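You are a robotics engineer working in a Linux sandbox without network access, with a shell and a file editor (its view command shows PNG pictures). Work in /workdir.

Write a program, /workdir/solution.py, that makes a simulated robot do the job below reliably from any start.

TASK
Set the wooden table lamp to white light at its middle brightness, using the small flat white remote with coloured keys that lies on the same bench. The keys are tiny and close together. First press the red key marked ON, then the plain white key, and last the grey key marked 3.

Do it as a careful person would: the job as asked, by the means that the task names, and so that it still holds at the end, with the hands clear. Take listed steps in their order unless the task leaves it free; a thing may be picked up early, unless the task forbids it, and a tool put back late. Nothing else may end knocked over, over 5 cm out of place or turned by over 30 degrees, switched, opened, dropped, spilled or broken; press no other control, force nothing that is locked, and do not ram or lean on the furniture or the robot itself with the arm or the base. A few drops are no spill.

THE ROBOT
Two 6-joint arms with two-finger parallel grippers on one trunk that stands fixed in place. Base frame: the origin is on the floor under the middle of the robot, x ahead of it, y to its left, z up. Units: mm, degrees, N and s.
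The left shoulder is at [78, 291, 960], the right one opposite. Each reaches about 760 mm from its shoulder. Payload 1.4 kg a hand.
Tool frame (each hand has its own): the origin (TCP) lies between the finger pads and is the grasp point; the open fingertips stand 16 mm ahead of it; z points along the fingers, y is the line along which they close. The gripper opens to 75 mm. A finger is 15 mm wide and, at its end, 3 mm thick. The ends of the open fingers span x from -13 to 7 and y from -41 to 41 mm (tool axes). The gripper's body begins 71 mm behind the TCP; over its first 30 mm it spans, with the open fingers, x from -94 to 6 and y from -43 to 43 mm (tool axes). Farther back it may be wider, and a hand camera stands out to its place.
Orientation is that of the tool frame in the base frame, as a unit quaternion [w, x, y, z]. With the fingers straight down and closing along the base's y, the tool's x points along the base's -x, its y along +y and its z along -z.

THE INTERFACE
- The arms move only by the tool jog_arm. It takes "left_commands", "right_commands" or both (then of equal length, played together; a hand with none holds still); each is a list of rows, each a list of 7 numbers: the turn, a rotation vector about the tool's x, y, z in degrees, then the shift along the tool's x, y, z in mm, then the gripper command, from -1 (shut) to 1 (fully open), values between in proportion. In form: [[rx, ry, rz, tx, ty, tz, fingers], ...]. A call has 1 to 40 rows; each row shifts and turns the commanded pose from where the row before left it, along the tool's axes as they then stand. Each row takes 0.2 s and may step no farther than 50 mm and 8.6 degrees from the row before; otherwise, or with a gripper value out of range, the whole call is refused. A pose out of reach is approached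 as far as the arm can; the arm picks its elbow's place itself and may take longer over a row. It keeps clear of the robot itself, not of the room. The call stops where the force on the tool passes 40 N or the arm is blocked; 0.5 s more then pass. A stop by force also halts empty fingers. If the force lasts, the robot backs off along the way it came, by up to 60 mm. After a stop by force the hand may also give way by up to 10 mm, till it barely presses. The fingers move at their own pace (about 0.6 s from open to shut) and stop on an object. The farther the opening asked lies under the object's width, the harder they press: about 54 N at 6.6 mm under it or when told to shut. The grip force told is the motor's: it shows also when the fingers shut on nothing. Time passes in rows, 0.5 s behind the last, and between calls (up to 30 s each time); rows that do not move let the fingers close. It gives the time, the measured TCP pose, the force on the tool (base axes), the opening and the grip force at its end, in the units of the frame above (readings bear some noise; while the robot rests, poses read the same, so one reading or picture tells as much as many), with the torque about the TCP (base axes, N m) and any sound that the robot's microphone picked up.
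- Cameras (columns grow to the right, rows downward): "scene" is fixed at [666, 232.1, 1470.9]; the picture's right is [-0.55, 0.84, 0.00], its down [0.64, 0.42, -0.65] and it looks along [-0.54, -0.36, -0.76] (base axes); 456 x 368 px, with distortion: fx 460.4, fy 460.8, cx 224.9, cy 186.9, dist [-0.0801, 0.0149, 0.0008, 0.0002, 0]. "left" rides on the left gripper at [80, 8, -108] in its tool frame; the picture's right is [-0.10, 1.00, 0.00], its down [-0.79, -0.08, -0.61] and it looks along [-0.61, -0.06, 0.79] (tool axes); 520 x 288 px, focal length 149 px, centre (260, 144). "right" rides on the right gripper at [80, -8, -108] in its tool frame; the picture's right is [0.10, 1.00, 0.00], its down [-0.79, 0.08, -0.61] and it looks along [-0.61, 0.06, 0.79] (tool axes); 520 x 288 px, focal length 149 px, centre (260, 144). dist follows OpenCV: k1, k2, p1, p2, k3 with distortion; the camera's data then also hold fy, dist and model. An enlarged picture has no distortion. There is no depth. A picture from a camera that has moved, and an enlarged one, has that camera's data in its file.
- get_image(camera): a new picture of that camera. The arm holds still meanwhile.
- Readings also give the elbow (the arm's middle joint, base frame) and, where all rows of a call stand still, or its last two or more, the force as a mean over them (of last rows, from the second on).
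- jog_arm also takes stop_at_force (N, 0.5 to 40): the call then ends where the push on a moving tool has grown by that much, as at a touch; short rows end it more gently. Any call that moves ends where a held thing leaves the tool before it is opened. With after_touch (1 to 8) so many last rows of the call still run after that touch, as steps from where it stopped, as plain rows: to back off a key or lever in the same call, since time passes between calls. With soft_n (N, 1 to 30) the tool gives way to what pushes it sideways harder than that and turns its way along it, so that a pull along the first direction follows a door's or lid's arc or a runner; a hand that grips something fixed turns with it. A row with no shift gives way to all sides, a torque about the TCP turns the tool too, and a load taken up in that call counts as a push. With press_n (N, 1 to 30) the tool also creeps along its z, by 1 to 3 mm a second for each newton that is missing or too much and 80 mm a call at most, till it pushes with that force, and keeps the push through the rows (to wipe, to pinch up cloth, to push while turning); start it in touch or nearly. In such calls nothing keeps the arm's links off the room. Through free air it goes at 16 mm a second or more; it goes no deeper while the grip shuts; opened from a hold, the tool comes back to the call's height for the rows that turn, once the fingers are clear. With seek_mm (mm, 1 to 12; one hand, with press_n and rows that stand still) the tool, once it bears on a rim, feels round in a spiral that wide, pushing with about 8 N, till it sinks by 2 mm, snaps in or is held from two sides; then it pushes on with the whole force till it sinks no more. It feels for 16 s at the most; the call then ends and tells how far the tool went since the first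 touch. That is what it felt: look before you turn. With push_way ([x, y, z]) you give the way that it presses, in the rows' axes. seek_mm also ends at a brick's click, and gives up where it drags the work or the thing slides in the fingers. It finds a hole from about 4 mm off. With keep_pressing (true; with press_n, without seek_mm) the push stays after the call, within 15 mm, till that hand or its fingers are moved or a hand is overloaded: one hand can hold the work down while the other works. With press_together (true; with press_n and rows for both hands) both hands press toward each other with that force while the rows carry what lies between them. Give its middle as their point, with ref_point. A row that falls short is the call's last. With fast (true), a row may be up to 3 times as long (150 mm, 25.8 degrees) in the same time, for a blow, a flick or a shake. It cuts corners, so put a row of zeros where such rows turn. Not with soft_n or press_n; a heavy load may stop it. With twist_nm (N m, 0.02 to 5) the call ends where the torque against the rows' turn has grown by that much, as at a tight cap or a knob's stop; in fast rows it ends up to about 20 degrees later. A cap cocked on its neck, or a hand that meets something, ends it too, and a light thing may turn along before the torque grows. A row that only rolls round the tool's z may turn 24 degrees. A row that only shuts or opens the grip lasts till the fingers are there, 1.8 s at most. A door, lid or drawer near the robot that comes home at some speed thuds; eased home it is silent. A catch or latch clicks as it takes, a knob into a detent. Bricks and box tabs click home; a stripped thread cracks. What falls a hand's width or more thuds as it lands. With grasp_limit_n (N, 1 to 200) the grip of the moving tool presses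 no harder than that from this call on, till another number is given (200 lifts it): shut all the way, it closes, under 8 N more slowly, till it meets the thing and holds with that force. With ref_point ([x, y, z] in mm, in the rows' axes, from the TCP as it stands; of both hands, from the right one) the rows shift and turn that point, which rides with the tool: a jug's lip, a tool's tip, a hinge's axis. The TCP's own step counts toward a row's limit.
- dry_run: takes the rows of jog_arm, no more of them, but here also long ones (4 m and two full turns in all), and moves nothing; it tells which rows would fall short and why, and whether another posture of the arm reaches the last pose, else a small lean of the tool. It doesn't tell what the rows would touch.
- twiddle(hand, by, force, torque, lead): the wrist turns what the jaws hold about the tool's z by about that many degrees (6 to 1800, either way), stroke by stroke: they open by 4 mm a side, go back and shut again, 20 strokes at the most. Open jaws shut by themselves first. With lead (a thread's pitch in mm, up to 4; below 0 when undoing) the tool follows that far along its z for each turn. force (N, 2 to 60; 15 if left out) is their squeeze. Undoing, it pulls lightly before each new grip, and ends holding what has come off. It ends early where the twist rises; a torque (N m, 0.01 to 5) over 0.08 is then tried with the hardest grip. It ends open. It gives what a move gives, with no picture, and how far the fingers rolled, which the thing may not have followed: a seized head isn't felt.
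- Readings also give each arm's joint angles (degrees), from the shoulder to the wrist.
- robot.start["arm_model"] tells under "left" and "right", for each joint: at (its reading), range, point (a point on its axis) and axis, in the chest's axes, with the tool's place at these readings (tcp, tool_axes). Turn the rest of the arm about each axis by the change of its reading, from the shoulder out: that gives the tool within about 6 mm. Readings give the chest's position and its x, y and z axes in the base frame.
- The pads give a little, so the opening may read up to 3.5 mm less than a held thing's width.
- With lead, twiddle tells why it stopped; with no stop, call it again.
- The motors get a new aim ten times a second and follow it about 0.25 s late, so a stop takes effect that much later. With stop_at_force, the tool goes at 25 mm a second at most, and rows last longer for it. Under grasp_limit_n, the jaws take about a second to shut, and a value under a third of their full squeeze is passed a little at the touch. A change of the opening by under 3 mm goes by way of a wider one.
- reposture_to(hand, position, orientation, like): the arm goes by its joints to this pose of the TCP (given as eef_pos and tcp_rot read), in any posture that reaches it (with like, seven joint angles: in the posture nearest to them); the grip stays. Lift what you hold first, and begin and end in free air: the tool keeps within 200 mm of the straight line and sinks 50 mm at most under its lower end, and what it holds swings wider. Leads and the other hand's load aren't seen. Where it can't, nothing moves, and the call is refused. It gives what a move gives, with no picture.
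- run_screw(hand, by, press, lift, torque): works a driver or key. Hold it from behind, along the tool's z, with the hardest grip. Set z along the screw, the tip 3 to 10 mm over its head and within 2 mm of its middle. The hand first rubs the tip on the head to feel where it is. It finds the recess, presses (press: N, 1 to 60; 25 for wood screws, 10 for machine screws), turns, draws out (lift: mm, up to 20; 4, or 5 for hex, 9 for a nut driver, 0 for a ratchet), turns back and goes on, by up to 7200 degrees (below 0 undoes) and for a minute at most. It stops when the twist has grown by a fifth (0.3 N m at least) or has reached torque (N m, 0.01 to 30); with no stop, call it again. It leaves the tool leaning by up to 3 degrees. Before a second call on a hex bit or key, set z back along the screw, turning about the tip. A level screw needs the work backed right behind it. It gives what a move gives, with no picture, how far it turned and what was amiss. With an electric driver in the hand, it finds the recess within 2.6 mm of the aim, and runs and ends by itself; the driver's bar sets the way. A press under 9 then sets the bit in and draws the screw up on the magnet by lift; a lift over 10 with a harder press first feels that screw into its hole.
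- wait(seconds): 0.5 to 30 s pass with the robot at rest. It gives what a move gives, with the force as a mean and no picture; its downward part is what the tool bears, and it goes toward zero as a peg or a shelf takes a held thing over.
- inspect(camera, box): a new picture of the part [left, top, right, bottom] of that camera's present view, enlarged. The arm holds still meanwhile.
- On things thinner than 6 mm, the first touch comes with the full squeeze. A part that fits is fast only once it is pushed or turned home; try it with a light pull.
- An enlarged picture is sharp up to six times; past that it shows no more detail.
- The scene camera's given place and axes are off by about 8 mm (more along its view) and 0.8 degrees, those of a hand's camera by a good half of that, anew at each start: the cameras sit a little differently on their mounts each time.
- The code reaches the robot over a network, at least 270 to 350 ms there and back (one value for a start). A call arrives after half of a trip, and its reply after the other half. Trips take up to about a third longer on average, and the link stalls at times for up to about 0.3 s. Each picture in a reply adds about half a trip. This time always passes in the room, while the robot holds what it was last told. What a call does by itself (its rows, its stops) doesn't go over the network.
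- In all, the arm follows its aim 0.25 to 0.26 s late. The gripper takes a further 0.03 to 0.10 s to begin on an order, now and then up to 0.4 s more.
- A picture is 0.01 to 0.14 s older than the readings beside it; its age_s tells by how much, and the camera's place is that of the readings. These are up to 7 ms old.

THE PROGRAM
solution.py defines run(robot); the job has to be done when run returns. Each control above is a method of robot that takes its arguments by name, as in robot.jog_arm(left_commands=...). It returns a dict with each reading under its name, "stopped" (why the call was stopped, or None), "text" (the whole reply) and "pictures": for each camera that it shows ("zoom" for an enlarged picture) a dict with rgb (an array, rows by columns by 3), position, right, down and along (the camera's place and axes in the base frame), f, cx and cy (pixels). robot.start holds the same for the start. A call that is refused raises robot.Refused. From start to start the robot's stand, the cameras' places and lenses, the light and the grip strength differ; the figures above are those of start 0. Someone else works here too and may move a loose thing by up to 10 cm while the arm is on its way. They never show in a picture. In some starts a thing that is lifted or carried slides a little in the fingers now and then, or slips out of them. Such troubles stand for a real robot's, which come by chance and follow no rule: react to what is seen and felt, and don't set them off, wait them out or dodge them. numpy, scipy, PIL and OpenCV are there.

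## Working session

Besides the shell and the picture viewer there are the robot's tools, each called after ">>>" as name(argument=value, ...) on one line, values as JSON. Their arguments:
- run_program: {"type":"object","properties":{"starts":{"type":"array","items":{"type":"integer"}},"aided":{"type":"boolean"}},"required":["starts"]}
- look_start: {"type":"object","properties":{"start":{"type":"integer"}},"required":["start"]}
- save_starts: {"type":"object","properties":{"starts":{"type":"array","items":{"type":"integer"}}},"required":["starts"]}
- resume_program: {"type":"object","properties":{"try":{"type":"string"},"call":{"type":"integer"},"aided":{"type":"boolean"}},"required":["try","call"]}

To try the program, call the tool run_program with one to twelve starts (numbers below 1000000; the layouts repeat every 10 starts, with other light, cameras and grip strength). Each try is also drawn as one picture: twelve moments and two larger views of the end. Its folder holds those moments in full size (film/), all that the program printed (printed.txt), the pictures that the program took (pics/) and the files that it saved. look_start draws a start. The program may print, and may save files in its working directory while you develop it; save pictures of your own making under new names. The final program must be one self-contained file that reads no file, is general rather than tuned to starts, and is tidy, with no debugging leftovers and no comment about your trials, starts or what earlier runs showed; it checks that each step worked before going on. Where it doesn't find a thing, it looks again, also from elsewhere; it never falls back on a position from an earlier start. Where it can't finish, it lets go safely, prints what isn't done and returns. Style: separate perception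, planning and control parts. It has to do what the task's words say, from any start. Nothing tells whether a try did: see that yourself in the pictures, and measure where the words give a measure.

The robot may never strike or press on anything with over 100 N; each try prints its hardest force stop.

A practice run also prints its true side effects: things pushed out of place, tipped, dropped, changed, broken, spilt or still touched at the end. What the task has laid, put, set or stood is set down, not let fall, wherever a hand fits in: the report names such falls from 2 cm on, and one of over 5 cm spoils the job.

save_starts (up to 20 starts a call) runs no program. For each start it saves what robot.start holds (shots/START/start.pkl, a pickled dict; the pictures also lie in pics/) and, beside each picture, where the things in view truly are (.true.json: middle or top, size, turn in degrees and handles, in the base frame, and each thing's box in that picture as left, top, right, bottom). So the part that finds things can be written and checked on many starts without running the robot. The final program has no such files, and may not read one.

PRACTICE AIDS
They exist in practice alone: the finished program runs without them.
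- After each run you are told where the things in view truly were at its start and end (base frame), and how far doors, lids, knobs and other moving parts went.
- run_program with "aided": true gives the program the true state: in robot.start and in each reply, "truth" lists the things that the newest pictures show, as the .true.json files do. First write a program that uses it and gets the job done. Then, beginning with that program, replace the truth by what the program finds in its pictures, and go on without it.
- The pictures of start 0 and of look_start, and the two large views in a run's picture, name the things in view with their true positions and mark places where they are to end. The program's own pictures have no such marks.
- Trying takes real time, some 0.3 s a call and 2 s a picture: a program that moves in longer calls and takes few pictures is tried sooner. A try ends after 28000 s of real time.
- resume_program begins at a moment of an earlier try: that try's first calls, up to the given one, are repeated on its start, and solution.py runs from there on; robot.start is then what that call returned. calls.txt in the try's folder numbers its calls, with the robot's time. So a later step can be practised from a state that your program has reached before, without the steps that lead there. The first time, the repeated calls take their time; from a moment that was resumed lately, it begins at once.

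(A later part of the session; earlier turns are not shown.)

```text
truly, at the end (base frame, mm): lamp remote on key middle [447.0, 3.0, 828.0], slid to -0.0 (shut 0.0, open 1.0); lamp remote white key middle [387.0, 15.0, 828.0], slid to -0.0 (shut 0.0, open 1.0); lamp remote level three key middle [417.0, 3.0, 828.0], slid to -0.0 (shut 0.0, open 1.0); table number three stand middle [500.0, 301.0, 933.0], turned 87.0 degrees; table number four stand middle [500.0, 392.0, 931.0], turned 85.0 degrees; table number two stand middle [495.0, 213.0, 933.0], turned 85.0 degrees; oak beam offcut middle [511.0, 254.0, 856.0], turned 90.0 degrees; table lamp middle [515.0, -127.0, 1123.0], turned 91.0 degrees; table number one stand middle [476.0, 106.0, 931.0], turned 81.0 degrees; lamp remote coral key middle [387.0, 41.0, 828.0], slid to -0.0 (shut 0.0, open 1.0); lamp remote yellow key middle [402.0, 42.0, 828.0], slid to -0.0 (shut 0.0, open 1.0); table number nine stand middle [421.0, 608.0, 857.0], turned 83.0 degrees; lamp remote lime key middle [387.0, 28.0, 828.0], slid to -0.0 (shut 0.0, open 1.0); lamp remote orange key middle [417.0, 42.0, 828.0], slid to -0.0 (shut 0.0, open 1.0); lamp remote sky key middle [402.0, 29.0, 828.0], slid to -0.0 (shut 0.0, open 1.0); lamp remote red key middle [431.0, 42.0, 828.0], slid to -0.0 (shut 0.0, open 1.0)
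truly, parts that move: lamp remote on key slides from 0 (shut) to 1 (open) mm: -0 at the start, -0 to 1.2 on the way, -0 at the end; lamp remote white key slides from 0 (shut) to 1 (open) mm: -0 at the start, -0 to 1.2 on the way, -0 at the end; lamp remote level three key slides from 0 (shut) to 1 (open) mm: -0 at the start, -0 to 1.2 on the way, -0 at the end; lamp remote coral key slides from 0 (shut) to 1 (open) mm: -0 at the start, -0 to -0 on the way, -0 at the end; lamp remote yellow key slides from 0 (shut) to 1 (open) mm: -0 at the start, -0 to -0 on the way, -0 at the end; lamp remote lime key slides from 0 (shut) to 1 (open) mm: -0 at the start, -0 to -0 on the way, -0 at the end; lamp remote sky key slides from 0 (shut) to 1 (open) mm: -0 at the start, -0 to -0 on the way, -0 at the end; lamp remote orange key slides from 0 (shut) to 1 (open) mm: -0 at the start, -0 to -0 on the way, -0 at the end
Pressed ON.
Pressed white.
Pressed 3.

start 64814: the program ran to its end; ended at 159 s after 129 calls; force stops 0; side effects: none; picture: runs/015_start64814/film.png
truly, at the start (base frame, mm): lamp remote on key middle [496.0, 50.0, 828.0], slid to -0.0 (shut 0.0, open 1.0); lamp remote white key middle [437.0, 63.0, 828.0], slid to -0.0 (shut 0.0, open 1.0); lamp remote level three key middle [466.0, 50.0, 828.0], slid to -0.0 (shut 0.0, open 1.0); table number one stand middle [526.0, 156.0, 931.0], turned 81.0 degrees; lamp remote level five key middle [437.0, 50.0, 828.0], slid to -0.0 (shut 0.0, open 1.0); lamp remote level four key middle [452.0, 50.0, 828.0], slid to -0.0 (shut 0.0, open 1.0); lamp remote middle [460.0, 70.0, 823.0], turned -90.0 degrees; lamp remote blue key middle [481.0, 63.0, 828.0], slid to -0.0 (shut 0.0,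 open 1.0); lamp remote level two key middle [481.0, 50.0, 828.0], slid to -0.0 (shut 0.0, open 1.0); table number two stand middle [545.0, 263.0, 933.0], turned 85.0 degrees; lamp remote off key middle [496.0, 63.0, 828.0], slid to -0.0 (shut 0.0, open 1.0); table lamp middle [565.0, -78.0, 1123.0], turned 91.0 degrees; oak beam offcut middle [561.0, 304.0, 856.0], turned 90.0 degrees; table number three stand middle [550.0, 351.0, 933.0], turned 87.0 degrees; table number four stand middle [550.0, 441.0, 931.0], turned 85.0 degrees
truly, at the end (base frame, mm): lamp remote on key middle [506.0, 60.0, 828.0], slid to -0.0 (shut 0.0, open 1.0); lamp remote white key middle [446.0, 72.0, 828.0], slid to -0.0 (shut 0.0, open 1.0); lamp remote level three key middle [476.0, 60.0, 828.0], slid to -0.0 (shut 0.0, open 1.0); table number two stand middle [545.0, 263.0, 933.0], turned 85.0 degrees; table number three stand middle [550.0, 351.0, 933.0], turned 87.0 degrees; table number one stand middle [526.0, 156.0, 931.0], turned 81.0 degrees; table number four stand middle [550.0, 441.0, 931.0], turned 85.0 degrees; oak beam offcut middle [561.0, 304.0, 856.0], turned 90.0 degrees; lamp remote coral key middle [445.0, 98.0, 828.0], slid to -0.0 (shut 0.0, open 1.0); lamp remote yellow key middle [460.0, 98.0, 828.0], slid to -0.0 (shut 0.0, open 1.0); lamp remote lime key middle [446.0, 85.0, 828.0], slid to -0.0 (shut 0.0, open 1.0); lamp remote orange key middle [475.0, 98.0, 828.0], slid to -0.0 (shut 0.0, open 1.0); lamp remote sky key middle [461.0, 85.0, 828.0], slid to -0.0 (shut 0.0, open 1.0); lamp remote teal key middle [475.0, 86.0, 828.0], slid to -0.0 (shut 0.0, open 1.0); lamp remote pink key middle [461.0, 72.0, 828.0], slid to -0.0 (shut 0.0, open 1.0);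 lamp remote red key middle [490.0, 99.0, 828.0], slid to -0.0 (shut 0.0, open 1.0)
truly, parts that move: lamp remote on key slides from 0 (shut) to 1 (open) mm: -0 at the start, -0 to 1.2 on the way, -0 at the end; lamp remote white key slides from 0 (shut) to 1 (open) mm: -0 at the start, -0 to 1.2 on the way, -0 at the end; lamp remote level three key slides from 0 (shut) to 1 (open) mm: -0 at the start, -0 to 1.2 on the way, -0 at the end; lamp remote level five key slides from 0 (shut) to 1 (open) mm: -0 at the start, -0 to -0 on the way, -0 at the end; lamp remote level four key slides from 0 (shut) to 1 (open) mm: -0 at the start, -0 to -0 on the way, -0 at the end; lamp remote blue key slides from 0 (shut) to 1 (open) mm: -0 at the start, -0 to -0 on the way, -0 at the end; lamp remote level two key slides from 0 (shut) to 1 (open) mm: -0 at the start, -0 to -0 on the way, -0 at the end; lamp remote off key slides from 0 (shut) to 1 (open) mm: -0 at the start, -0 to -0 on the way, -0 at the end
Pressed ON.
Pressed white.
Pressed 3.

start 75925: the program ran to its end; ended at 130 s after 105 calls; force stops 0; side effects: none; picture: runs/015_start75925/film.png
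truly, at the start (base frame, mm): lamp remote on key middle [496.0, 0.0, 828.0], slid to -0.0 (shut 0.0, open 1.0); lamp remote white key middle [437.0, 13.0, 828.0], slid to -0.0 (shut 0.0, open 1.0); lamp remote level three key middle [466.0, 0.0, 828.0], slid to -0.0 (shut 0.0, open 1.0); lamp remote coral key middle [437.0, 39.0, 828.0], slid to -0.0 (shut 0.0, open 1.0); table number one stand middle [526.0, 106.0, 931.0], turned 81.0 degrees; lamp remote lime key middle [437.0, 26.0, 828.0], slid to -0.0 (shut 0.0, open 1.0); lamp remote level five key middle [437.0, 0.0, 828.0], slid to -0.0 (shut 0.0, open 1.0); lamp remote yellow key middle [452.0, 39.0, 828.0], slid to -0.0 (shut 0.0, open 1.0); lamp remote sky key middle [452.0, 26.0, 828.0], slid to -0.0 (shut 0.0, open 1.0); lamp remote level four key middle [452.0, 0.0, 828.0], slid to -0.0 (shut 0.0, open 1.0); lamp remote orange key middle [466.0, 39.0, 828.0], slid to -0.0 (shut 0.0, open 1.0); lamp remote pink key middle [452.0, 13.0, 828.0], slid to -0.0 (shut 0.0, open 1.0); lamp remote teal key middle [466.0, 26.0, 828.0], slid to -0.0 (shut 0.0, open 1.0); lamp remote middle [460.0, 20.0, 823.0], turned -90.0 degrees; table lamp middle [565.0, -128.0, 1123.0], turned 91.0 degrees; lamp remote red key middle [481.0, 39.0, 828.0], slid to -0.0 (shut 0.0, open 1.0)
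truly, at the end (base frame, mm): lamp remote on key middle [497.0, 3.0, 828.0], slid to -0.0 (shut 0.0, open 1.0); lamp remote white key middle [438.0, 15.0, 828.0], slid to -0.0 (shut 0.0, open 1.0); lamp remote level three key middle [468.0, 3.0, 828.0], slid to -0.0 (shut 0.0, open 1.0); table number three stand middle [550.0, 301.0, 933.0], turned 87.0 degrees; table number four stand middle [550.0, 391.0, 931.0], turned 85.0 degrees; table number two stand middle [545.0, 213.0, 933.0], turned 85.0 degrees; oak beam offcut middle [561.0, 254.0, 856.0], turned 90.0 degrees; table number one stand middle [526.0, 106.0, 931.0], turned 81.0 degrees; table lamp middle [565.0, -128.0, 1123.0], turned 91.0 degrees; lamp remote coral key middle [438.0, 41.0, 828.0], slid to -0.0 (shut 0.0, open 1.0); lamp remote yellow key middle [452.0, 41.0, 828.0], slid to -0.0 (shut 0.0, open 1.0); lamp remote lime key middle [438.0, 28.0, 828.0], slid to -0.0 (shut 0.0, open 1.0); table number nine stand middle [471.0, 608.0, 857.0], turned 83.0 degrees; lamp remote orange key middle [467.0, 42.0, 828.0], slid to -0.0 (shut 0.0, open 1.0); lamp remote sky key middle [453.0, 28.0, 828.0], slid to -0.0 (shut 0.0, open 1.0); lamp remote red key middle [482.0, 42.0, 828.0], slid to -0.0 (shut 0.0, open 1.0)
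truly, parts that move: lamp remote on key slides from 0 (shut) to 1 (open) mm: -0 at the start, -0 to 1.2 on the way, -0 at the end; lamp remote white key slides from 0 (shut) to 1 (open) mm: -0 at the start, -0 to 1.2 on the way, -0 at the end; lamp remote level three key slides from 0 (shut) to 1 (open) mm: -0 at the start, -0 to 1.2 on the way, -0 at the end; lamp remote coral key slides from 0 (shut) to 1 (open) mm: -0 at the start, -0 to -0 on the way, -0 at the end; lamp remote lime key slides from 0 (shut) to 1 (open) mm: -0 at the start, -0 to -0 on the way, -0 at the end; lamp remote level five key slides from 0 (shut) to 1 (open) mm: -0 at the start, -0 to -0 on the way, -0 at the end; lamp remote yellow key slides from 0 (shut) to 1 (open) mm: -0 at the start, -0 to -0 on the way, -0 at the end; lamp remote sky key slides from 0 (shut) to 1 (open) mm: -0 at the start, -0 to -0 on the way, -0 at the end
Pressed ON.
Pressed white.
Pressed 3.

start 86036: the program ran to its end; ended at 136 s after 105 calls; force stops 0; side effects: none; picture: runs/015_start86036/film.png
truly, at the start (base frame, mm): table number one stand middle [476.0, 106.0, 931.0], turned 81.0 degrees; table number two stand middle [495.0, 213.0, 933.0], turned 85.0 degrees; table lamp middle [515.0, -127.0, 1123.0], turned 91.0 degrees; lamp remote middle [410.0, 20.0, 823.0], turned -90.0 degrees; table number three stand middle [500.0, 301.0, 933.0], turned 87.0 degrees; oak beam offcut middle [511.0, 254.0, 856.0], turned 90.0 degrees; table number four stand middle [500.0, 392.0, 931.0], turned 85.0 degrees; lamp plug middle [398.0, -450.0, 882.0], turned 90.0 degrees; lamp cord middle [655.0, -193.0, 816.0]
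truly, at the end (base frame, mm): lamp remote white key middle [388.0, 16.0, 828.0], slid to -0.0 (shut 0.0, open 1.0); lamp remote level three key middle [418.0, 3.0, 828.0], slid to -0.0 (shut 0.0, open 1.0); lamp plug middle [398.0, -450.0, 882.0], turned 90.0 degrees; table number three stand middle [500.0, 301.0, 933.0], turned 87.0 degrees; table number four stand middle [500.0, 392.0, 931.0], turned 85.0 degrees; table number two stand middle [495.0, 213.0, 933.0], turned 85.0 degrees; oak beam offcut middle [511.0, 254.0, 856.0], turned 90.0 degrees; table lamp middle [515.0, -127.0, 1123.0], turned 91.0 degrees; table number one stand middle [476.0, 106.0, 931.0], turned 81.0 degrees; lamp remote coral key middle [387.0, 42.0, 828.0], slid to -0.0 (shut 0.0, open 1.0); table number nine stand middle [421.0, 608.0, 857.0], turned 83.0 degrees; lamp remote yellow key middle [402.0, 42.0, 828.0], slid to -0.0 (shut 0.0, open 1.0); lamp remote lime key middle [388.0, 29.0, 828.0], slid to -0.0 (shut 0.0, open 1.0); lamp remote orange key middle [417.0, 42.0, 828.0], slid to -0.0 (shut 0.0, open 1.0); lamp remote sky key middle [402.0, 29.0, 828.0], slid to -0.0 (shut 0.0, open 1.0); lamp remote red key middle [432.0, 42.0, 828.0], slid to -0.0 (shut 0.0, open 1.0)
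truly, parts that move: lamp remote on key slides from 0 (shut) to 1 (open) mm: -0 at the start, -0 to 1.2 on the way, -0 at the end; lamp remote white key slides from 0 (shut) to 1 (open) mm: -0 at the start, -0 to 1.2 on the way, -0 at the end; lamp remote level three key slides from 0 (shut) to 1 (open) mm: -0 at the start, -0 to 1.2 on the way, -0 at the end; lamp remote level five key slides from 0 (shut) to 1 (open) mm: -0 at the start, -0 to -0 on the way, -0 at the end; lamp remote lime key slides from 0 (shut) to 1 (open) mm: -0 at the start, -0 to -0 on the way, -0 at the end; lamp remote coral key slides from 0 (shut) to 1 (open) mm: -0 at the start, -0 to -0 on the way, -0 at the end; lamp remote level four key slides from 0 (shut) to 1 (open) mm: -0 at the start, -0 to -0 on the way, -0 at the end; lamp remote pink key slides from 0 (shut) to 1 (open) mm: -0 at the start, -0 to -0 on the way, -0 at the end
Pressed ON.
Pressed white.
Pressed 3.

start 97147: the program ran to its end; ended at 138 s after 107 calls; force stops 0; side effects: none; picture: runs/015_start97147/film.png
truly, at the start (base frame, mm): table number one stand middle [526.0, 156.0, 931.0], turned 81.0 degrees; lamp remote middle [460.0, 70.0, 823.0], turned -90.0 degrees; table number two stand middle [545.0, 263.0, 933.0], turned 85.0 degrees; table lamp middle [565.0, -78.0, 1123.0], turned 91.0 degrees; oak beam offcut middle [561.0, 304.0, 856.0], turned 90.0 degrees; table number three stand middle [550.0, 351.0, 933.0], turned 87.0 degrees; table number four stand middle [550.0, 441.0, 931.0], turned 85.0 degrees; lamp plug middle [448.0, -400.0, 882.0], turned 90.0 degrees
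truly, at the end (base frame, mm): lamp remote on key middle [499.0, 56.0, 828.0], slid to -0.0 (shut 0.0, open 1.0); lamp remote white key middle [440.0, 67.0, 828.0], slid to -0.0 (shut 0.0, open 1.0); lamp remote level three key middle [470.0, 55.0, 828.0], slid to -0.0 (shut 0.0, open 1.0); lamp plug middle [448.0, -400.0, 882.0], turned 90.0 degrees; table number two stand middle [545.0, 263.0, 933.0], turned 85.0 degrees; table number three stand middle [550.0, 351.0, 933.0], turned 87.0 degrees; table number one stand middle [526.0, 156.0, 931.0], turned 81.0 degrees; table number four stand middle [550.0, 441.0, 931.0], turned 85.0 degrees; oak beam offcut middle [561.0, 304.0, 856.0], turned 90.0 degrees; lamp remote coral key middle [439.0, 93.0, 828.0], slid to -0.0 (shut 0.0, open 1.0); lamp remote yellow key middle [454.0, 94.0, 828.0], slid to -0.0 (shut 0.0, open 1.0); lamp remote lime key middle [439.0, 80.0, 828.0], slid to -0.0 (shut 0.0, open 1.0); lamp remote orange key middle [469.0, 94.0, 828.0], slid to -0.0 (shut 0.0, open 1.0); lamp remote sky key middle [454.0, 81.0, 828.0], slid to -0.0 (shut 0.0, open 1.0); lamp remote teal key middle [469.0, 81.0, 828.0], slid to -0.0 (shut 0.0, open 1.0); lamp remote red key middle [484.0, 94.0, 828.0], slid to -0.0 (shut 0.0, open 1.0)
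truly, parts that move: lamp remote on key slides from 0 (shut) to 1 (open) mm: -0 at the start, -0 to 1.2 on the way, -0 at the end; lamp remote white key slides from 0 (shut) to 1 (open) mm: -0 at the start, -0 to 1.2 on the way, -0 at the end; lamp remote level three key slides from 0 (shut) to 1 (open) mm: -0 at the start, -0 to 1.2 on the way, -0 at the end; lamp remote level five key slides from 0 (shut) to 1 (open) mm: -0 at the start, -0 to -0 on the way, -0 at the end; lamp remote lime key slides from 0 (shut) to 1 (open) mm: -0 at the start, -0 to -0 on the way, -0 at the end; lamp remote coral key slides from 0 (shut) to 1 (open) mm: -0 at the start, -0 to -0 on the way, -0 at the end; lamp remote pink key slides from 0 (shut) to 1 (open) mm: -0 at the start, -0 to -0 on the way, -0 at the end; lamp remote level four key slides from 0 (shut) to 1 (open) mm: -0 at the start, -0 to -0 on the way, -0 at the end
Pressed ON.
Pressed white.
Pressed 3.

start 108258: the program ran to its end; ended at 139 s after 107 calls; force stops 0; side effects: none; picture: runs/015_start108258/film.png
truly, at the start (base frame, mm): lamp remote on key middle [496.0, 1.0, 828.0], slid to -0.0 (shut 0.0, open 1.0); lamp remote white key middle [437.0, 14.0, 828.0], slid to -0.0 (shut 0.0, open 1.0); lamp remote level three key middle [466.0, 1.0, 828.0], slid to -0.0 (shut 0.0, open 1.0); lamp remote coral key middle [437.0, 40.0, 828.0], slid to -0.0 (shut 0.0, open 1.0); table number one stand middle [526.0, 106.0, 931.0], turned 81.0 degrees; lamp remote lime key middle [437.0, 27.0, 828.0], slid to -0.0 (shut 0.0, open 1.0); lamp remote yellow key middle [452.0, 40.0, 828.0], slid to -0.0 (shut 0.0, open 1.0); lamp remote level five key middle [437.0, 1.0, 828.0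], slid to -0.0 (shut 0.0, open 1.0); lamp remote sky key middle [452.0, 27.0, 828.0], slid to -0.0 (shut 0.0, open 1.0); lamp remote orange key middle [466.0, 40.0, 828.0], slid to -0.0 (shut 0.0, open 1.0); lamp remote level four key middle [452.0, 1.0, 828.0], slid to -0.0 (shut 0.0, open 1.0); lamp remote pink key middle [452.0, 14.0, 828.0], slid to -0.0 (shut 0.0, open 1.0); table lamp middle [565.0, -127.0, 1123.0], turned 91.0 degrees; lamp remote teal key middle [466.0, 27.0, 828.0], slid to -0.0 (shut 0.0, open 1.0); lamp remote middle [460.0, 20.0, 823.0], turned -90.0 degrees; lamp remote red key middle [481.0, 40.0, 828.0], slid to -0.0 (shut 0.0, open 1.0)
truly, at the end (base frame, mm): lamp remote on key middle [497.0, 3.0, 828.0], slid to -0.0 (shut 0.0, open 1.0); lamp remote white key middle [437.0, 15.0, 828.0], slid to -0.0 (shut 0.0, open 1.0); lamp remote level three key middle [467.0, 3.0, 828.0], slid to -0.0 (shut 0.0, open 1.0); table number three stand middle [550.0, 301.0, 933.0], turned 87.0 degrees; table number four stand middle [550.0, 392.0, 931.0], turned 85.0 degrees; table number two stand middle [545.0, 214.0, 933.0], turned 85.0 degrees; oak beam offcut middle [561.0, 254.0, 856.0], turned 90.0 degrees; table number one stand middle [526.0, 106.0, 931.0], turned 81.0 degrees; table lamp middle [565.0, -127.0, 1123.0], turned 91.0 degrees; lamp remote coral key middle [437.0, 41.0, 828.0], slid to -0.0 (shut 0.0, open 1.0); table number nine stand middle [471.0, 608.0, 857.0], turned 83.0 degrees; lamp remote yellow key middle [452.0, 41.0, 828.0], slid to -0.0 (shut 0.0, open 1.0); lamp remote lime key middle [437.0, 28.0, 828.0], slid to -0.0 (shut 0.0, open 1.0); lamp remote orange key middle [467.0, 42.0, 828.0], slid to -0.0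 (shut 0.0, open 1.0); lamp remote sky key middle [452.0, 28.0, 828.0], slid to -0.0 (shut 0.0, open 1.0); lamp remote red key middle [481.0, 42.0, 828.0], slid to -0.0 (shut 0.0, open 1.0)
truly, parts that move: lamp remote on key slides from 0 (shut) to 1 (open) mm: -0 at the start, -0 to 1.2 on the way, -0 at the end; lamp remote white key slides from 0 (shut) to 1 (open) mm: -0 at the start, -0 to 1.2 on the way, -0 at the end; lamp remote level three key slides from 0 (shut) to 1 (open) mm: -0 at the start, -0 to 1.2 on the way, -0 at the end; lamp remote coral key slides from 0 (shut) to 1 (open) mm: -0 at the start, -0 to -0 on the way, -0 at the end; lamp remote lime key slides from 0 (shut) to 1 (open) mm: -0 at the start, -0 to -0 on the way, -0 at the end; lamp remote yellow key slides from 0 (shut) to 1 (open) mm: -0 at the start, -0 to -0 on the way, -0 at the end; lamp remote level five key slides from 0 (shut) to 1 (open) mm: -0 at the start, -0 to -0 on the way, -0 at the end; lamp remote sky key slides from 0 (shut) to 1 (open) mm: -0 at the start, -0 to -0 on the way, -0 at the end
Pressed ON.
Pressed white.
Pressed 3.

start 219369: the program ran to its end; ended at 130 s after 93 calls; force stops 0; side effects: none; picture: runs/015_start219369/film.png
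truly, at the start (base frame, mm): lamp remote on key middle [446.0, 1.0, 828.0], slid to -0.0 (shut 0.0, open 1.0); lamp remote white key middle [387.0, 14.0, 828.0], slid to -0.0 (shut 0.0, open 1.0); lamp remote level three key middle [416.0, 1.0, 828.0], slid to -0.0 (shut 0.0, open 1.0); table number one stand middle [476.0, 106.0, 931.0], turned 81.0 degrees; table lamp middle [515.0, -127.0, 1123.0], turned 91.0 degrees; table number two stand middle [495.0, 213.0, 933.0], turned 85.0 degrees; lamp remote pink key middle [402.0, 14.0, 828.0], slid to -0.0 (shut 0.0, open 1.0); lamp remote level five key middle [387.0, 1.0, 828.0], slid to -0.0 (shut 0.0, open 1.0); lamp remote middle [410.0, 20.0, 823.0], turned -90.0 degrees; lamp remote purple key middle [416.0, 14.0, 828.0], slid to -0.0 (shut 0.0, open 1.0); lamp remote level four key middle [402.0, 1.0, 828.0], slid to -0.0 (shut 0.0, open 1.0); lamp remote green key middle [431.0, 27.0, 828.0], slid to -0.0 (shut 0.0, open 1.0); lamp remote blue key middle [431.0, 14.0, 828.0], slid to -0.0 (shut 0.0, open 1.0); lamp remote bright key middle [446.0, 27.0, 828.0], slid to -0.0 (shut 0.0, open 1.0); lamp remote level two key middle [431.0, 1.0, 828.0], slid to -0.0 (shut 0.0, open 1.0); lamp remote off key middle [446.0, 14.0, 828.0], slid to -0.0 (shut 0.0, open 1.0)
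truly, at the end (base frame, mm): lamp remote on key middle [448.0, 4.0, 828.0], slid to -0.0 (shut 0.0, open 1.0); lamp remote white key middle [388.0, 16.0, 828.0], slid to -0.0 (shut 0.0, open 1.0); lamp remote level three key middle [418.0, 3.0, 828.0], slid to -0.0 (shut 0.0, open 1.0); table number three stand middle [500.0, 301.0, 933.0], turned 87.0 degrees; table number four stand middle [500.0, 392.0, 931.0], turned 85.0 degrees; table number two stand middle [495.0, 213.0, 933.0], turned 85.0 degrees; oak beam offcut middle [511.0, 254.0, 856.0], turned 90.0 degrees; table number one stand middle [476.0, 106.0, 931.0], turned 81.0 degrees; table lamp middle [515.0, -127.0, 1123.0], turned 91.0 degrees; lamp remote coral key middle [388.0, 42.0, 828.0], slid to -0.0 (shut 0.0, open 1.0); lamp remote yellow key middle [402.0, 42.0, 828.0], slid to -0.0 (shut 0.0, open 1.0); table number nine stand middle [421.0, 608.0, 857.0], turned 83.0 degrees; lamp remote lime key middle [388.0, 29.0, 828.0], slid to -0.0 (shut 0.0, open 1.0); lamp remote orange key middle [417.0, 42.0, 828.0], slid to -0.0 (shut 0.0, open 1.0); lamp remote sky key middle [403.0, 29.0, 828.0], slid to -0.0 (shut 0.0, open 1.0); lamp remote red key middle [432.0, 43.0, 828.0], slid to -0.0 (shut 0.0, open 1.0)
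truly, parts that move: lamp remote on key slides from 0 (shut) to 1 (open) mm: -0 at the start, -0 to 1.2 on the way, -0 at the end; lamp remote white key slides from 0 (shut) to 1 (open) mm: -0 at the start, -0 to 1.2 on the way, -0 at the end; lamp remote level three key slides from 0 (shut) to 1 (open) mm: -0 at the start, -0 to 1.2 on the way, -0 at the end; lamp remote pink key slides from 0 (shut) to 1 (open) mm: -0 at the start, -0 to -0 on the way, -0 at the end; lamp remote level five key slides from 0 (shut) to 1 (open) mm: -0 at the start, -0 to -0 on the way, -0 at the end; lamp remote purple key slides from 0 (shut) to 1 (open) mm: -0 at the start, -0 to -0 on the way, -0 at the end; lamp remote level four key slides from 0 (shut) to 1 (open) mm: -0 at the start, -0 to -0 on the way, -0 at the end; lamp remote green key slides from 0 (shut) to 1 (open) mm: -0 at the start, -0 to -0 on the way, -0 at the end
Pressed ON.
Pressed white.
Pressed 3.

start 320477: the program ran to its end; ended at 137 s after 105 calls; force stops 0; side effects: none; picture: runs/015_start320477/film.png
truly, at the start (base frame, mm): lamp remote on key middle [496.0, 50.0, 828.0], slid to -0.0 (shut 0.0, open 1.0); lamp remote white key middle [437.0, 63.0, 828.0], slid to -0.0 (shut 0.0, open 1.0); lamp remote level three key middle [466.0, 50.0, 828.0], slid to -0.0 (shut 0.0, open 1.0); table number one stand middle [526.0, 156.0, 931.0], turned 81.0 degrees; table number two stand middle [545.0, 263.0, 933.0], turned 85.0 degrees; lamp remote coral key middle [437.0, 89.0, 828.0], slid to -0.0 (shut 0.0, open 1.0); lamp remote lime key middle [437.0, 76.0, 828.0], slid to -0.0 (shut 0.0, open 1.0); lamp remote yellow key middle [452.0, 89.0, 828.0], slid to -0.0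 (shut 0.0, open 1.0); lamp remote sky key middle [452.0, 76.0, 828.0], slid to -0.0 (shut 0.0, open 1.0); lamp remote orange key middle [466.0, 89.0, 828.0], slid to -0.0 (shut 0.0, open 1.0); lamp remote pink key middle [452.0, 63.0, 828.0], slid to -0.0 (shut 0.0, open 1.0); lamp remote teal key middle [466.0, 76.0, 828.0], slid to -0.0 (shut 0.0, open 1.0); lamp remote level five key middle [437.0, 50.0, 828.0], slid to -0.0 (shut 0.0, open 1.0); lamp remote red key middle [481.0, 89.0, 828.0], slid to -0.0 (shut 0.0, open 1.0); lamp remote middle [460.0, 70.0, 823.0], turned -90.0 degrees; lamp remote purple key middle [466.0, 63.0, 828.0], slid to -0.0 (shut 0.0, open 1.0)
truly, at the end (base frame, mm): lamp remote on key middle [498.0, 54.0, 828.0], slid to -0.0 (shut 0.0, open 1.0); lamp remote white key middle [438.0, 66.0, 828.0], slid to -0.0 (shut 0.0, open 1.0); lamp remote level three key middle [468.0, 54.0, 828.0], slid to -0.0 (shut 0.0, open 1.0); table number three stand middle [550.0, 351.0, 933.0], turned 87.0 degrees; table number two stand middle [545.0, 263.0, 933.0], turned 85.0 degrees; table number four stand middle [550.0, 441.0, 931.0], turned 85.0 degrees; table number one stand middle [526.0, 156.0, 931.0], turned 81.0 degrees; oak beam offcut middle [561.0, 304.0, 856.0], turned 90.0 degrees; lamp remote coral key middle [438.0, 92.0, 828.0], slid to -0.0 (shut 0.0, open 1.0); lamp remote yellow key middle [452.0, 93.0, 828.0], slid to -0.0 (shut 0.0, open 1.0); lamp remote lime key middle [438.0, 79.0, 828.0], slid to -0.0 (shut 0.0, open 1.0); lamp remote orange key middle [467.0, 93.0, 828.0], slid to -0.0 (shut 0.0, open 1.0); lamp remote sky key middle [453.0, 80.0, 828.0], slid to -0.0 (shut 0.0, open 1.0); lamp remote teal key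 middle [467.0, 80.0, 828.0], slid to -0.0 (shut 0.0, open 1.0); lamp remote red key middle [482.0, 93.0, 828.0], slid to -0.0 (shut 0.0, open 1.0); lamp remote pink key middle [453.0, 67.0, 828.0], slid to -0.0 (shut 0.0, open 1.0)
truly, parts that move: lamp remote on key slides from 0 (shut) to 1 (open) mm: -0 at the start, -0 to 1.2 on the way, -0 at the end; lamp remote white key slides from 0 (shut) to 1 (open) mm: -0 at the start, -0 to 1.2 on the way, -0 at the end; lamp remote level three key slides from 0 (shut) to 1 (open) mm: -0 at the start, -0 to 1.2 on the way, -0 at the end; lamp remote coral key slides from 0 (shut) to 1 (open) mm: -0 at the start, -0 to -0 on the way, -0 at the end; lamp remote lime key slides from 0 (shut) to 1 (open) mm: -0 at the start, -0 to -0 on the way, -0 at the end; lamp remote yellow key slides from 0 (shut) to 1 (open) mm: -0 at the start, -0 to -0 on the way, -0 at the end; lamp remote sky key slides from 0 (shut) to 1 (open) mm: -0 at the start, -0 to -0 on the way, -0 at the end; lamp remote orange key slides from 0 (shut) to 1 (open) mm: -0 at the start, -0 to -0 on the way, -0 at the end
Pressed ON.
Pressed white.
Pressed 3.

start 431584: the program ran to its end; ended at 141 s after 103 calls; force stops 0; side effects: none; picture: runs/015_start431584/film.png
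truly, at the start (base frame, mm): lamp remote on key middle [496.0, 50.0, 828.0], slid to -0.0 (shut 0.0, open 1.0); lamp remote white key middle [437.0, 63.0, 828.0], slid to -0.0 (shut 0.0, open 1.0); lamp remote level three key middle [466.0, 50.0, 828.0], slid to -0.0 (shut 0.0, open 1.0); table number one stand middle [526.0, 156.0, 931.0], turned 81.0 degrees; lamp remote coral key middle [437.0, 89.0, 828.0], slid to -0.0 (shut 0.0, open 1.0); lamp remote lime key middle [437.0, 76.0, 828.0], slid to -0.0 (shut 0.0, open 1.0); lamp remote yellow key middle [452.0, 89.0, 828.0], slid to -0.0 (shut 0.0, open 1.0); lamp remote sky key middle [452.0, 76.0, 828.0], slid to -0.0 (shut 0.0, open 1.0); lamp remote level five key middle [437.0, 50.0, 828.0], slid to -0.0 (shut 0.0, open 1.0); lamp remote pink key middle [452.0, 63.0, 828.0], slid to -0.0 (shut 0.0, open 1.0); lamp remote orange key middle [466.0, 89.0, 828.0], slid to -0.0 (shut 0.0, open 1.0); lamp remote level four key middle [452.0, 50.0, 828.0], slid to -0.0 (shut 0.0, open 1.0); lamp remote teal key middle [466.0, 76.0, 828.0], slid to -0.0 (shut 0.0, open 1.0); lamp remote middle [460.0, 70.0, 823.0], turned -90.0 degrees; lamp remote purple key middle [466.0, 63.0, 828.0], slid to -0.0 (shut 0.0, open 1.0); lamp remote red key middle [481.0, 89.0, 828.0], slid to -0.0 (shut 0.0, open 1.0)
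truly, at the end (base frame, mm): lamp remote on key middle [502.0, 58.0, 828.0], slid to -0.0 (shut 0.0, open 1.0); lamp remote white key middle [443.0, 69.0, 828.0], slid to -0.0 (shut 0.0, open 1.0); lamp remote level three key middle [473.0, 57.0, 828.0], slid to -0.0 (shut 0.0, open 1.0); table number two stand middle [545.0, 263.0, 933.0], turned 85.0 degrees; table number three stand middle [550.0, 351.0, 933.0], turned 87.0 degrees; table number one stand middle [526.0, 156.0, 931.0], turned 81.0 degrees; table number four stand middle [550.0, 441.0, 931.0], turned 85.0 degrees; oak beam offcut middle [561.0, 304.0, 856.0], turned 90.0 degrees; lamp remote coral key middle [442.0, 95.0, 828.0], slid to -0.0 (shut 0.0, open 1.0); lamp remote yellow key middle [457.0, 96.0, 828.0], slid to -0.0 (shut 0.0, open 1.0); lamp remote lime key middle [443.0, 82.0, 828.0], slid to -0.0 (shut 0.0, open 1.0); lamp remote sky key middle [457.0, 83.0, 828.0], slid to -0.0 (shut 0.0, open 1.0); lamp remote orange key middle [472.0, 96.0, 828.0], slid to -0.0 (shut 0.0, open 1.0); lamp remote teal key middle [472.0, 83.0, 828.0], slid to -0.0 (shut 0.0, open 1.0); lamp remote pink key middle [458.0, 70.0, 828.0], slid to -0.0 (shut 0.0, open 1.0); lamp remote red key middle [487.0, 96.0, 828.0], slid to -0.0 (shut 0.0, open 1.0)
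truly, parts that move: lamp remote on key slides from 0 (shut) to 1 (open) mm: -0 at the start, -0 to 1.2 on the way, -0 at the end; lamp remote white key slides from 0 (shut) to 1 (open) mm: -0 at the start, -0 to 1.2 on the way, -0 at the end; lamp remote level three key slides from 0 (shut) to 1 (open) mm: -0 at the start, -0 to 1.2 on the way, -0 at the end; lamp remote coral key slides from 0 (shut) to 1 (open) mm: -0 at the start, -0 to -0 on the way, -0 at the end; lamp remote lime key slides from 0 (shut) to 1 (open) mm: -0 at the start, -0 to -0 on the way, -0 at the end; lamp remote yellow key slides from 0 (shut) to 1 (open) mm: -0 at the start, -0 to -0 on the way, -0 at the end; lamp remote sky key slides from 0 (shut) to 1 (open) mm: -0 at the start, -0 to -0 on the way, -0 at the end; lamp remote level five key slides from 0 (shut) to 1 (open) mm: -0 at the start, -0 to -0 on the way, -0 at the end
Pressed ON.
Pressed white.
Pressed 3.
```

View /workdir/runs/015_start64814/film.png

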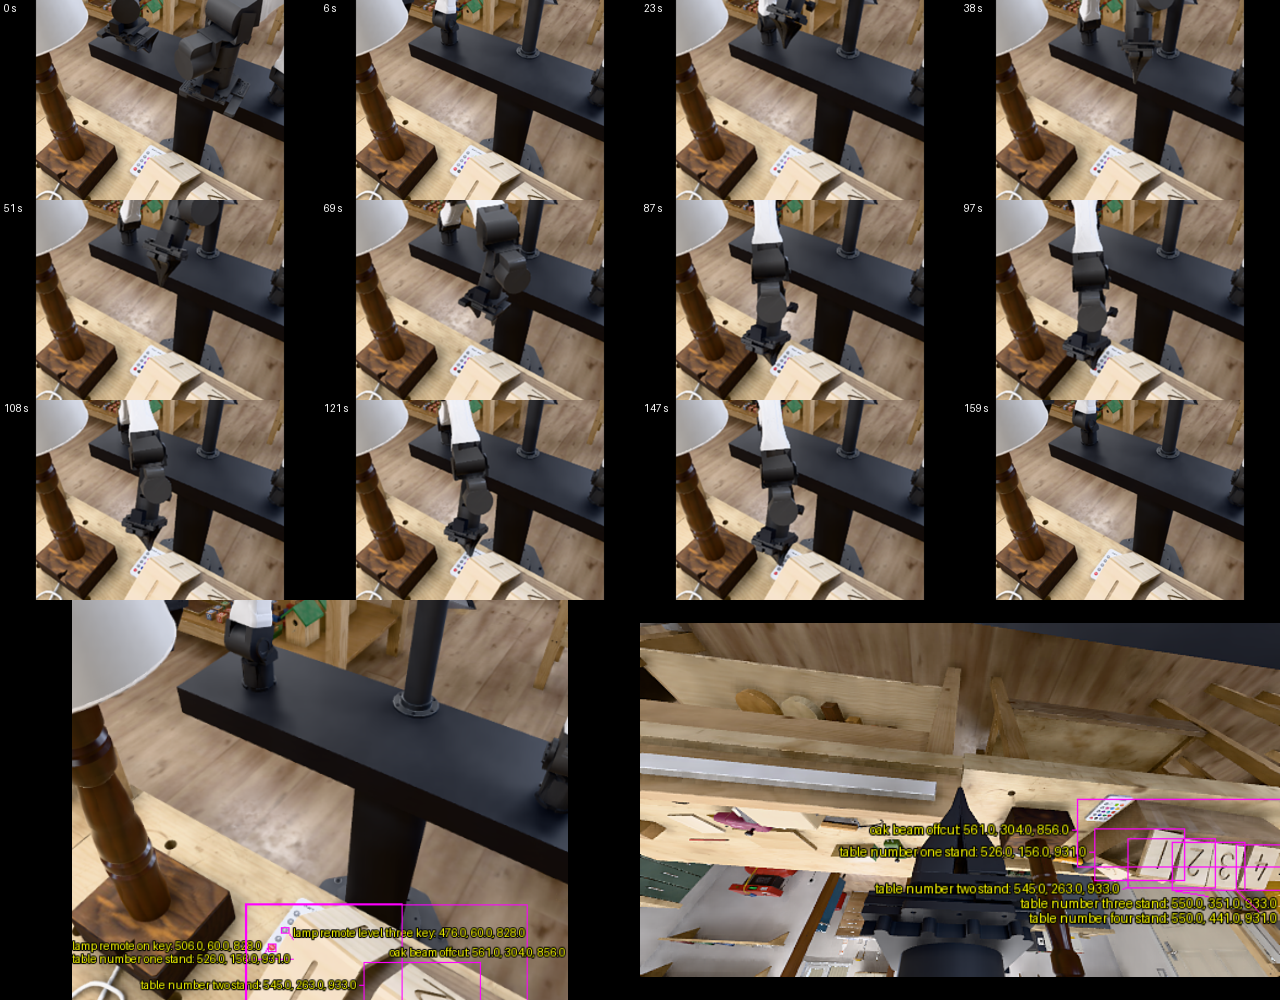

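```bash
cd /workdir && md5sum solution.py runs/015_start64814/solution.py && grep -nE '^(import|from) |open\(|truth|pickle|/workdir' solution.py; grep -n '#' solution.py | grep -v -- '-----' | cut -c1-150; wc -l solution.py
```

```text
f406dc9280a7a18d40dcc982664e2928  solution.py
f406dc9280a7a18d40dcc982664e2928  runs/015_start64814/solution.py
8:from itertools import cycle, islice, product
10:import cv2
11:import numpy as np
12:from scipy import ndimage
13:from scipy.optimize import least_squares
14:from scipy.spatial import cKDTree
15:from scipy.spatial.transform import Rotation
21:# Perception: the remote
24:# The remote's own frame: origin in the middle of the keypad at half the keys' height,
25:# x toward the row with ON, z out of its face.
31:KEY_COLOURS = np.array([  # as a share of the white of the remote's face
179:        # The remote lies level, so any tilt that it seems to have is the error of the camera's read pose.
262:# Perception: the fingertips
265:# The edge of the shut fingertips that faces the hand's camera, in the tool frame.
278:    FLANK = np.arange(2.0, 14.0, 0.5)  # the stretch behind the tip whose outline is used
351:# Perception: the things round the remote
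410:# Planning
413:BASE, SHOULDER, ELBOW, WRIST_PITCH = 0, 1, 3, 4  # their places among the joint angles
480:HOVER = 50.0  # the height over the keys at which the fingertips travel
482:HAND_SPHERES = np.array(  # x, y, z and radius, in the tool frame
483:    [(2, 0, 5, 6), (-8, 0, -15, 14), (-18, 0, -40, 23), (-48, 0, -52, 20), (-76, 0, -62, 20)]  # shut fingers
484:    + [(x, y, -80, 22) for x in (-14, -44, -74) for y in (-24, 24)]  # body
485:    + [(-44, 0, -125, 38), (-44, 0, -166, 45), (-44, 0, -205, 45)]  # wrist
486:    + [(35, 0, -120, 28), (*CAMERA, 32)])  # camera
554:# Control
558:LONGEST_DROP = 12.0  # of the fingertips between two looks
559:PUSH_HEIGHT = 4.0  # over the key, from which it is pushed without another look
578:        self.aim_is_rough = False  # as it is after a stop, till the arm hangs free again
580:        self.fingertip = None  # in the camera's axes, once measured
581:        self.clicked = False  # whether a click was heard that isn't yet accounted for
583:        self.mount = View(robot.start["pictures"][side])  # the camera with its pose in the tool frame
693:        self.keys = keys  # where they were last seen, in the base frame
827:        self.arms = [Arm(robot, "right"), Arm(robot, "left")]  # the one that works comes first
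878 solution.py
```

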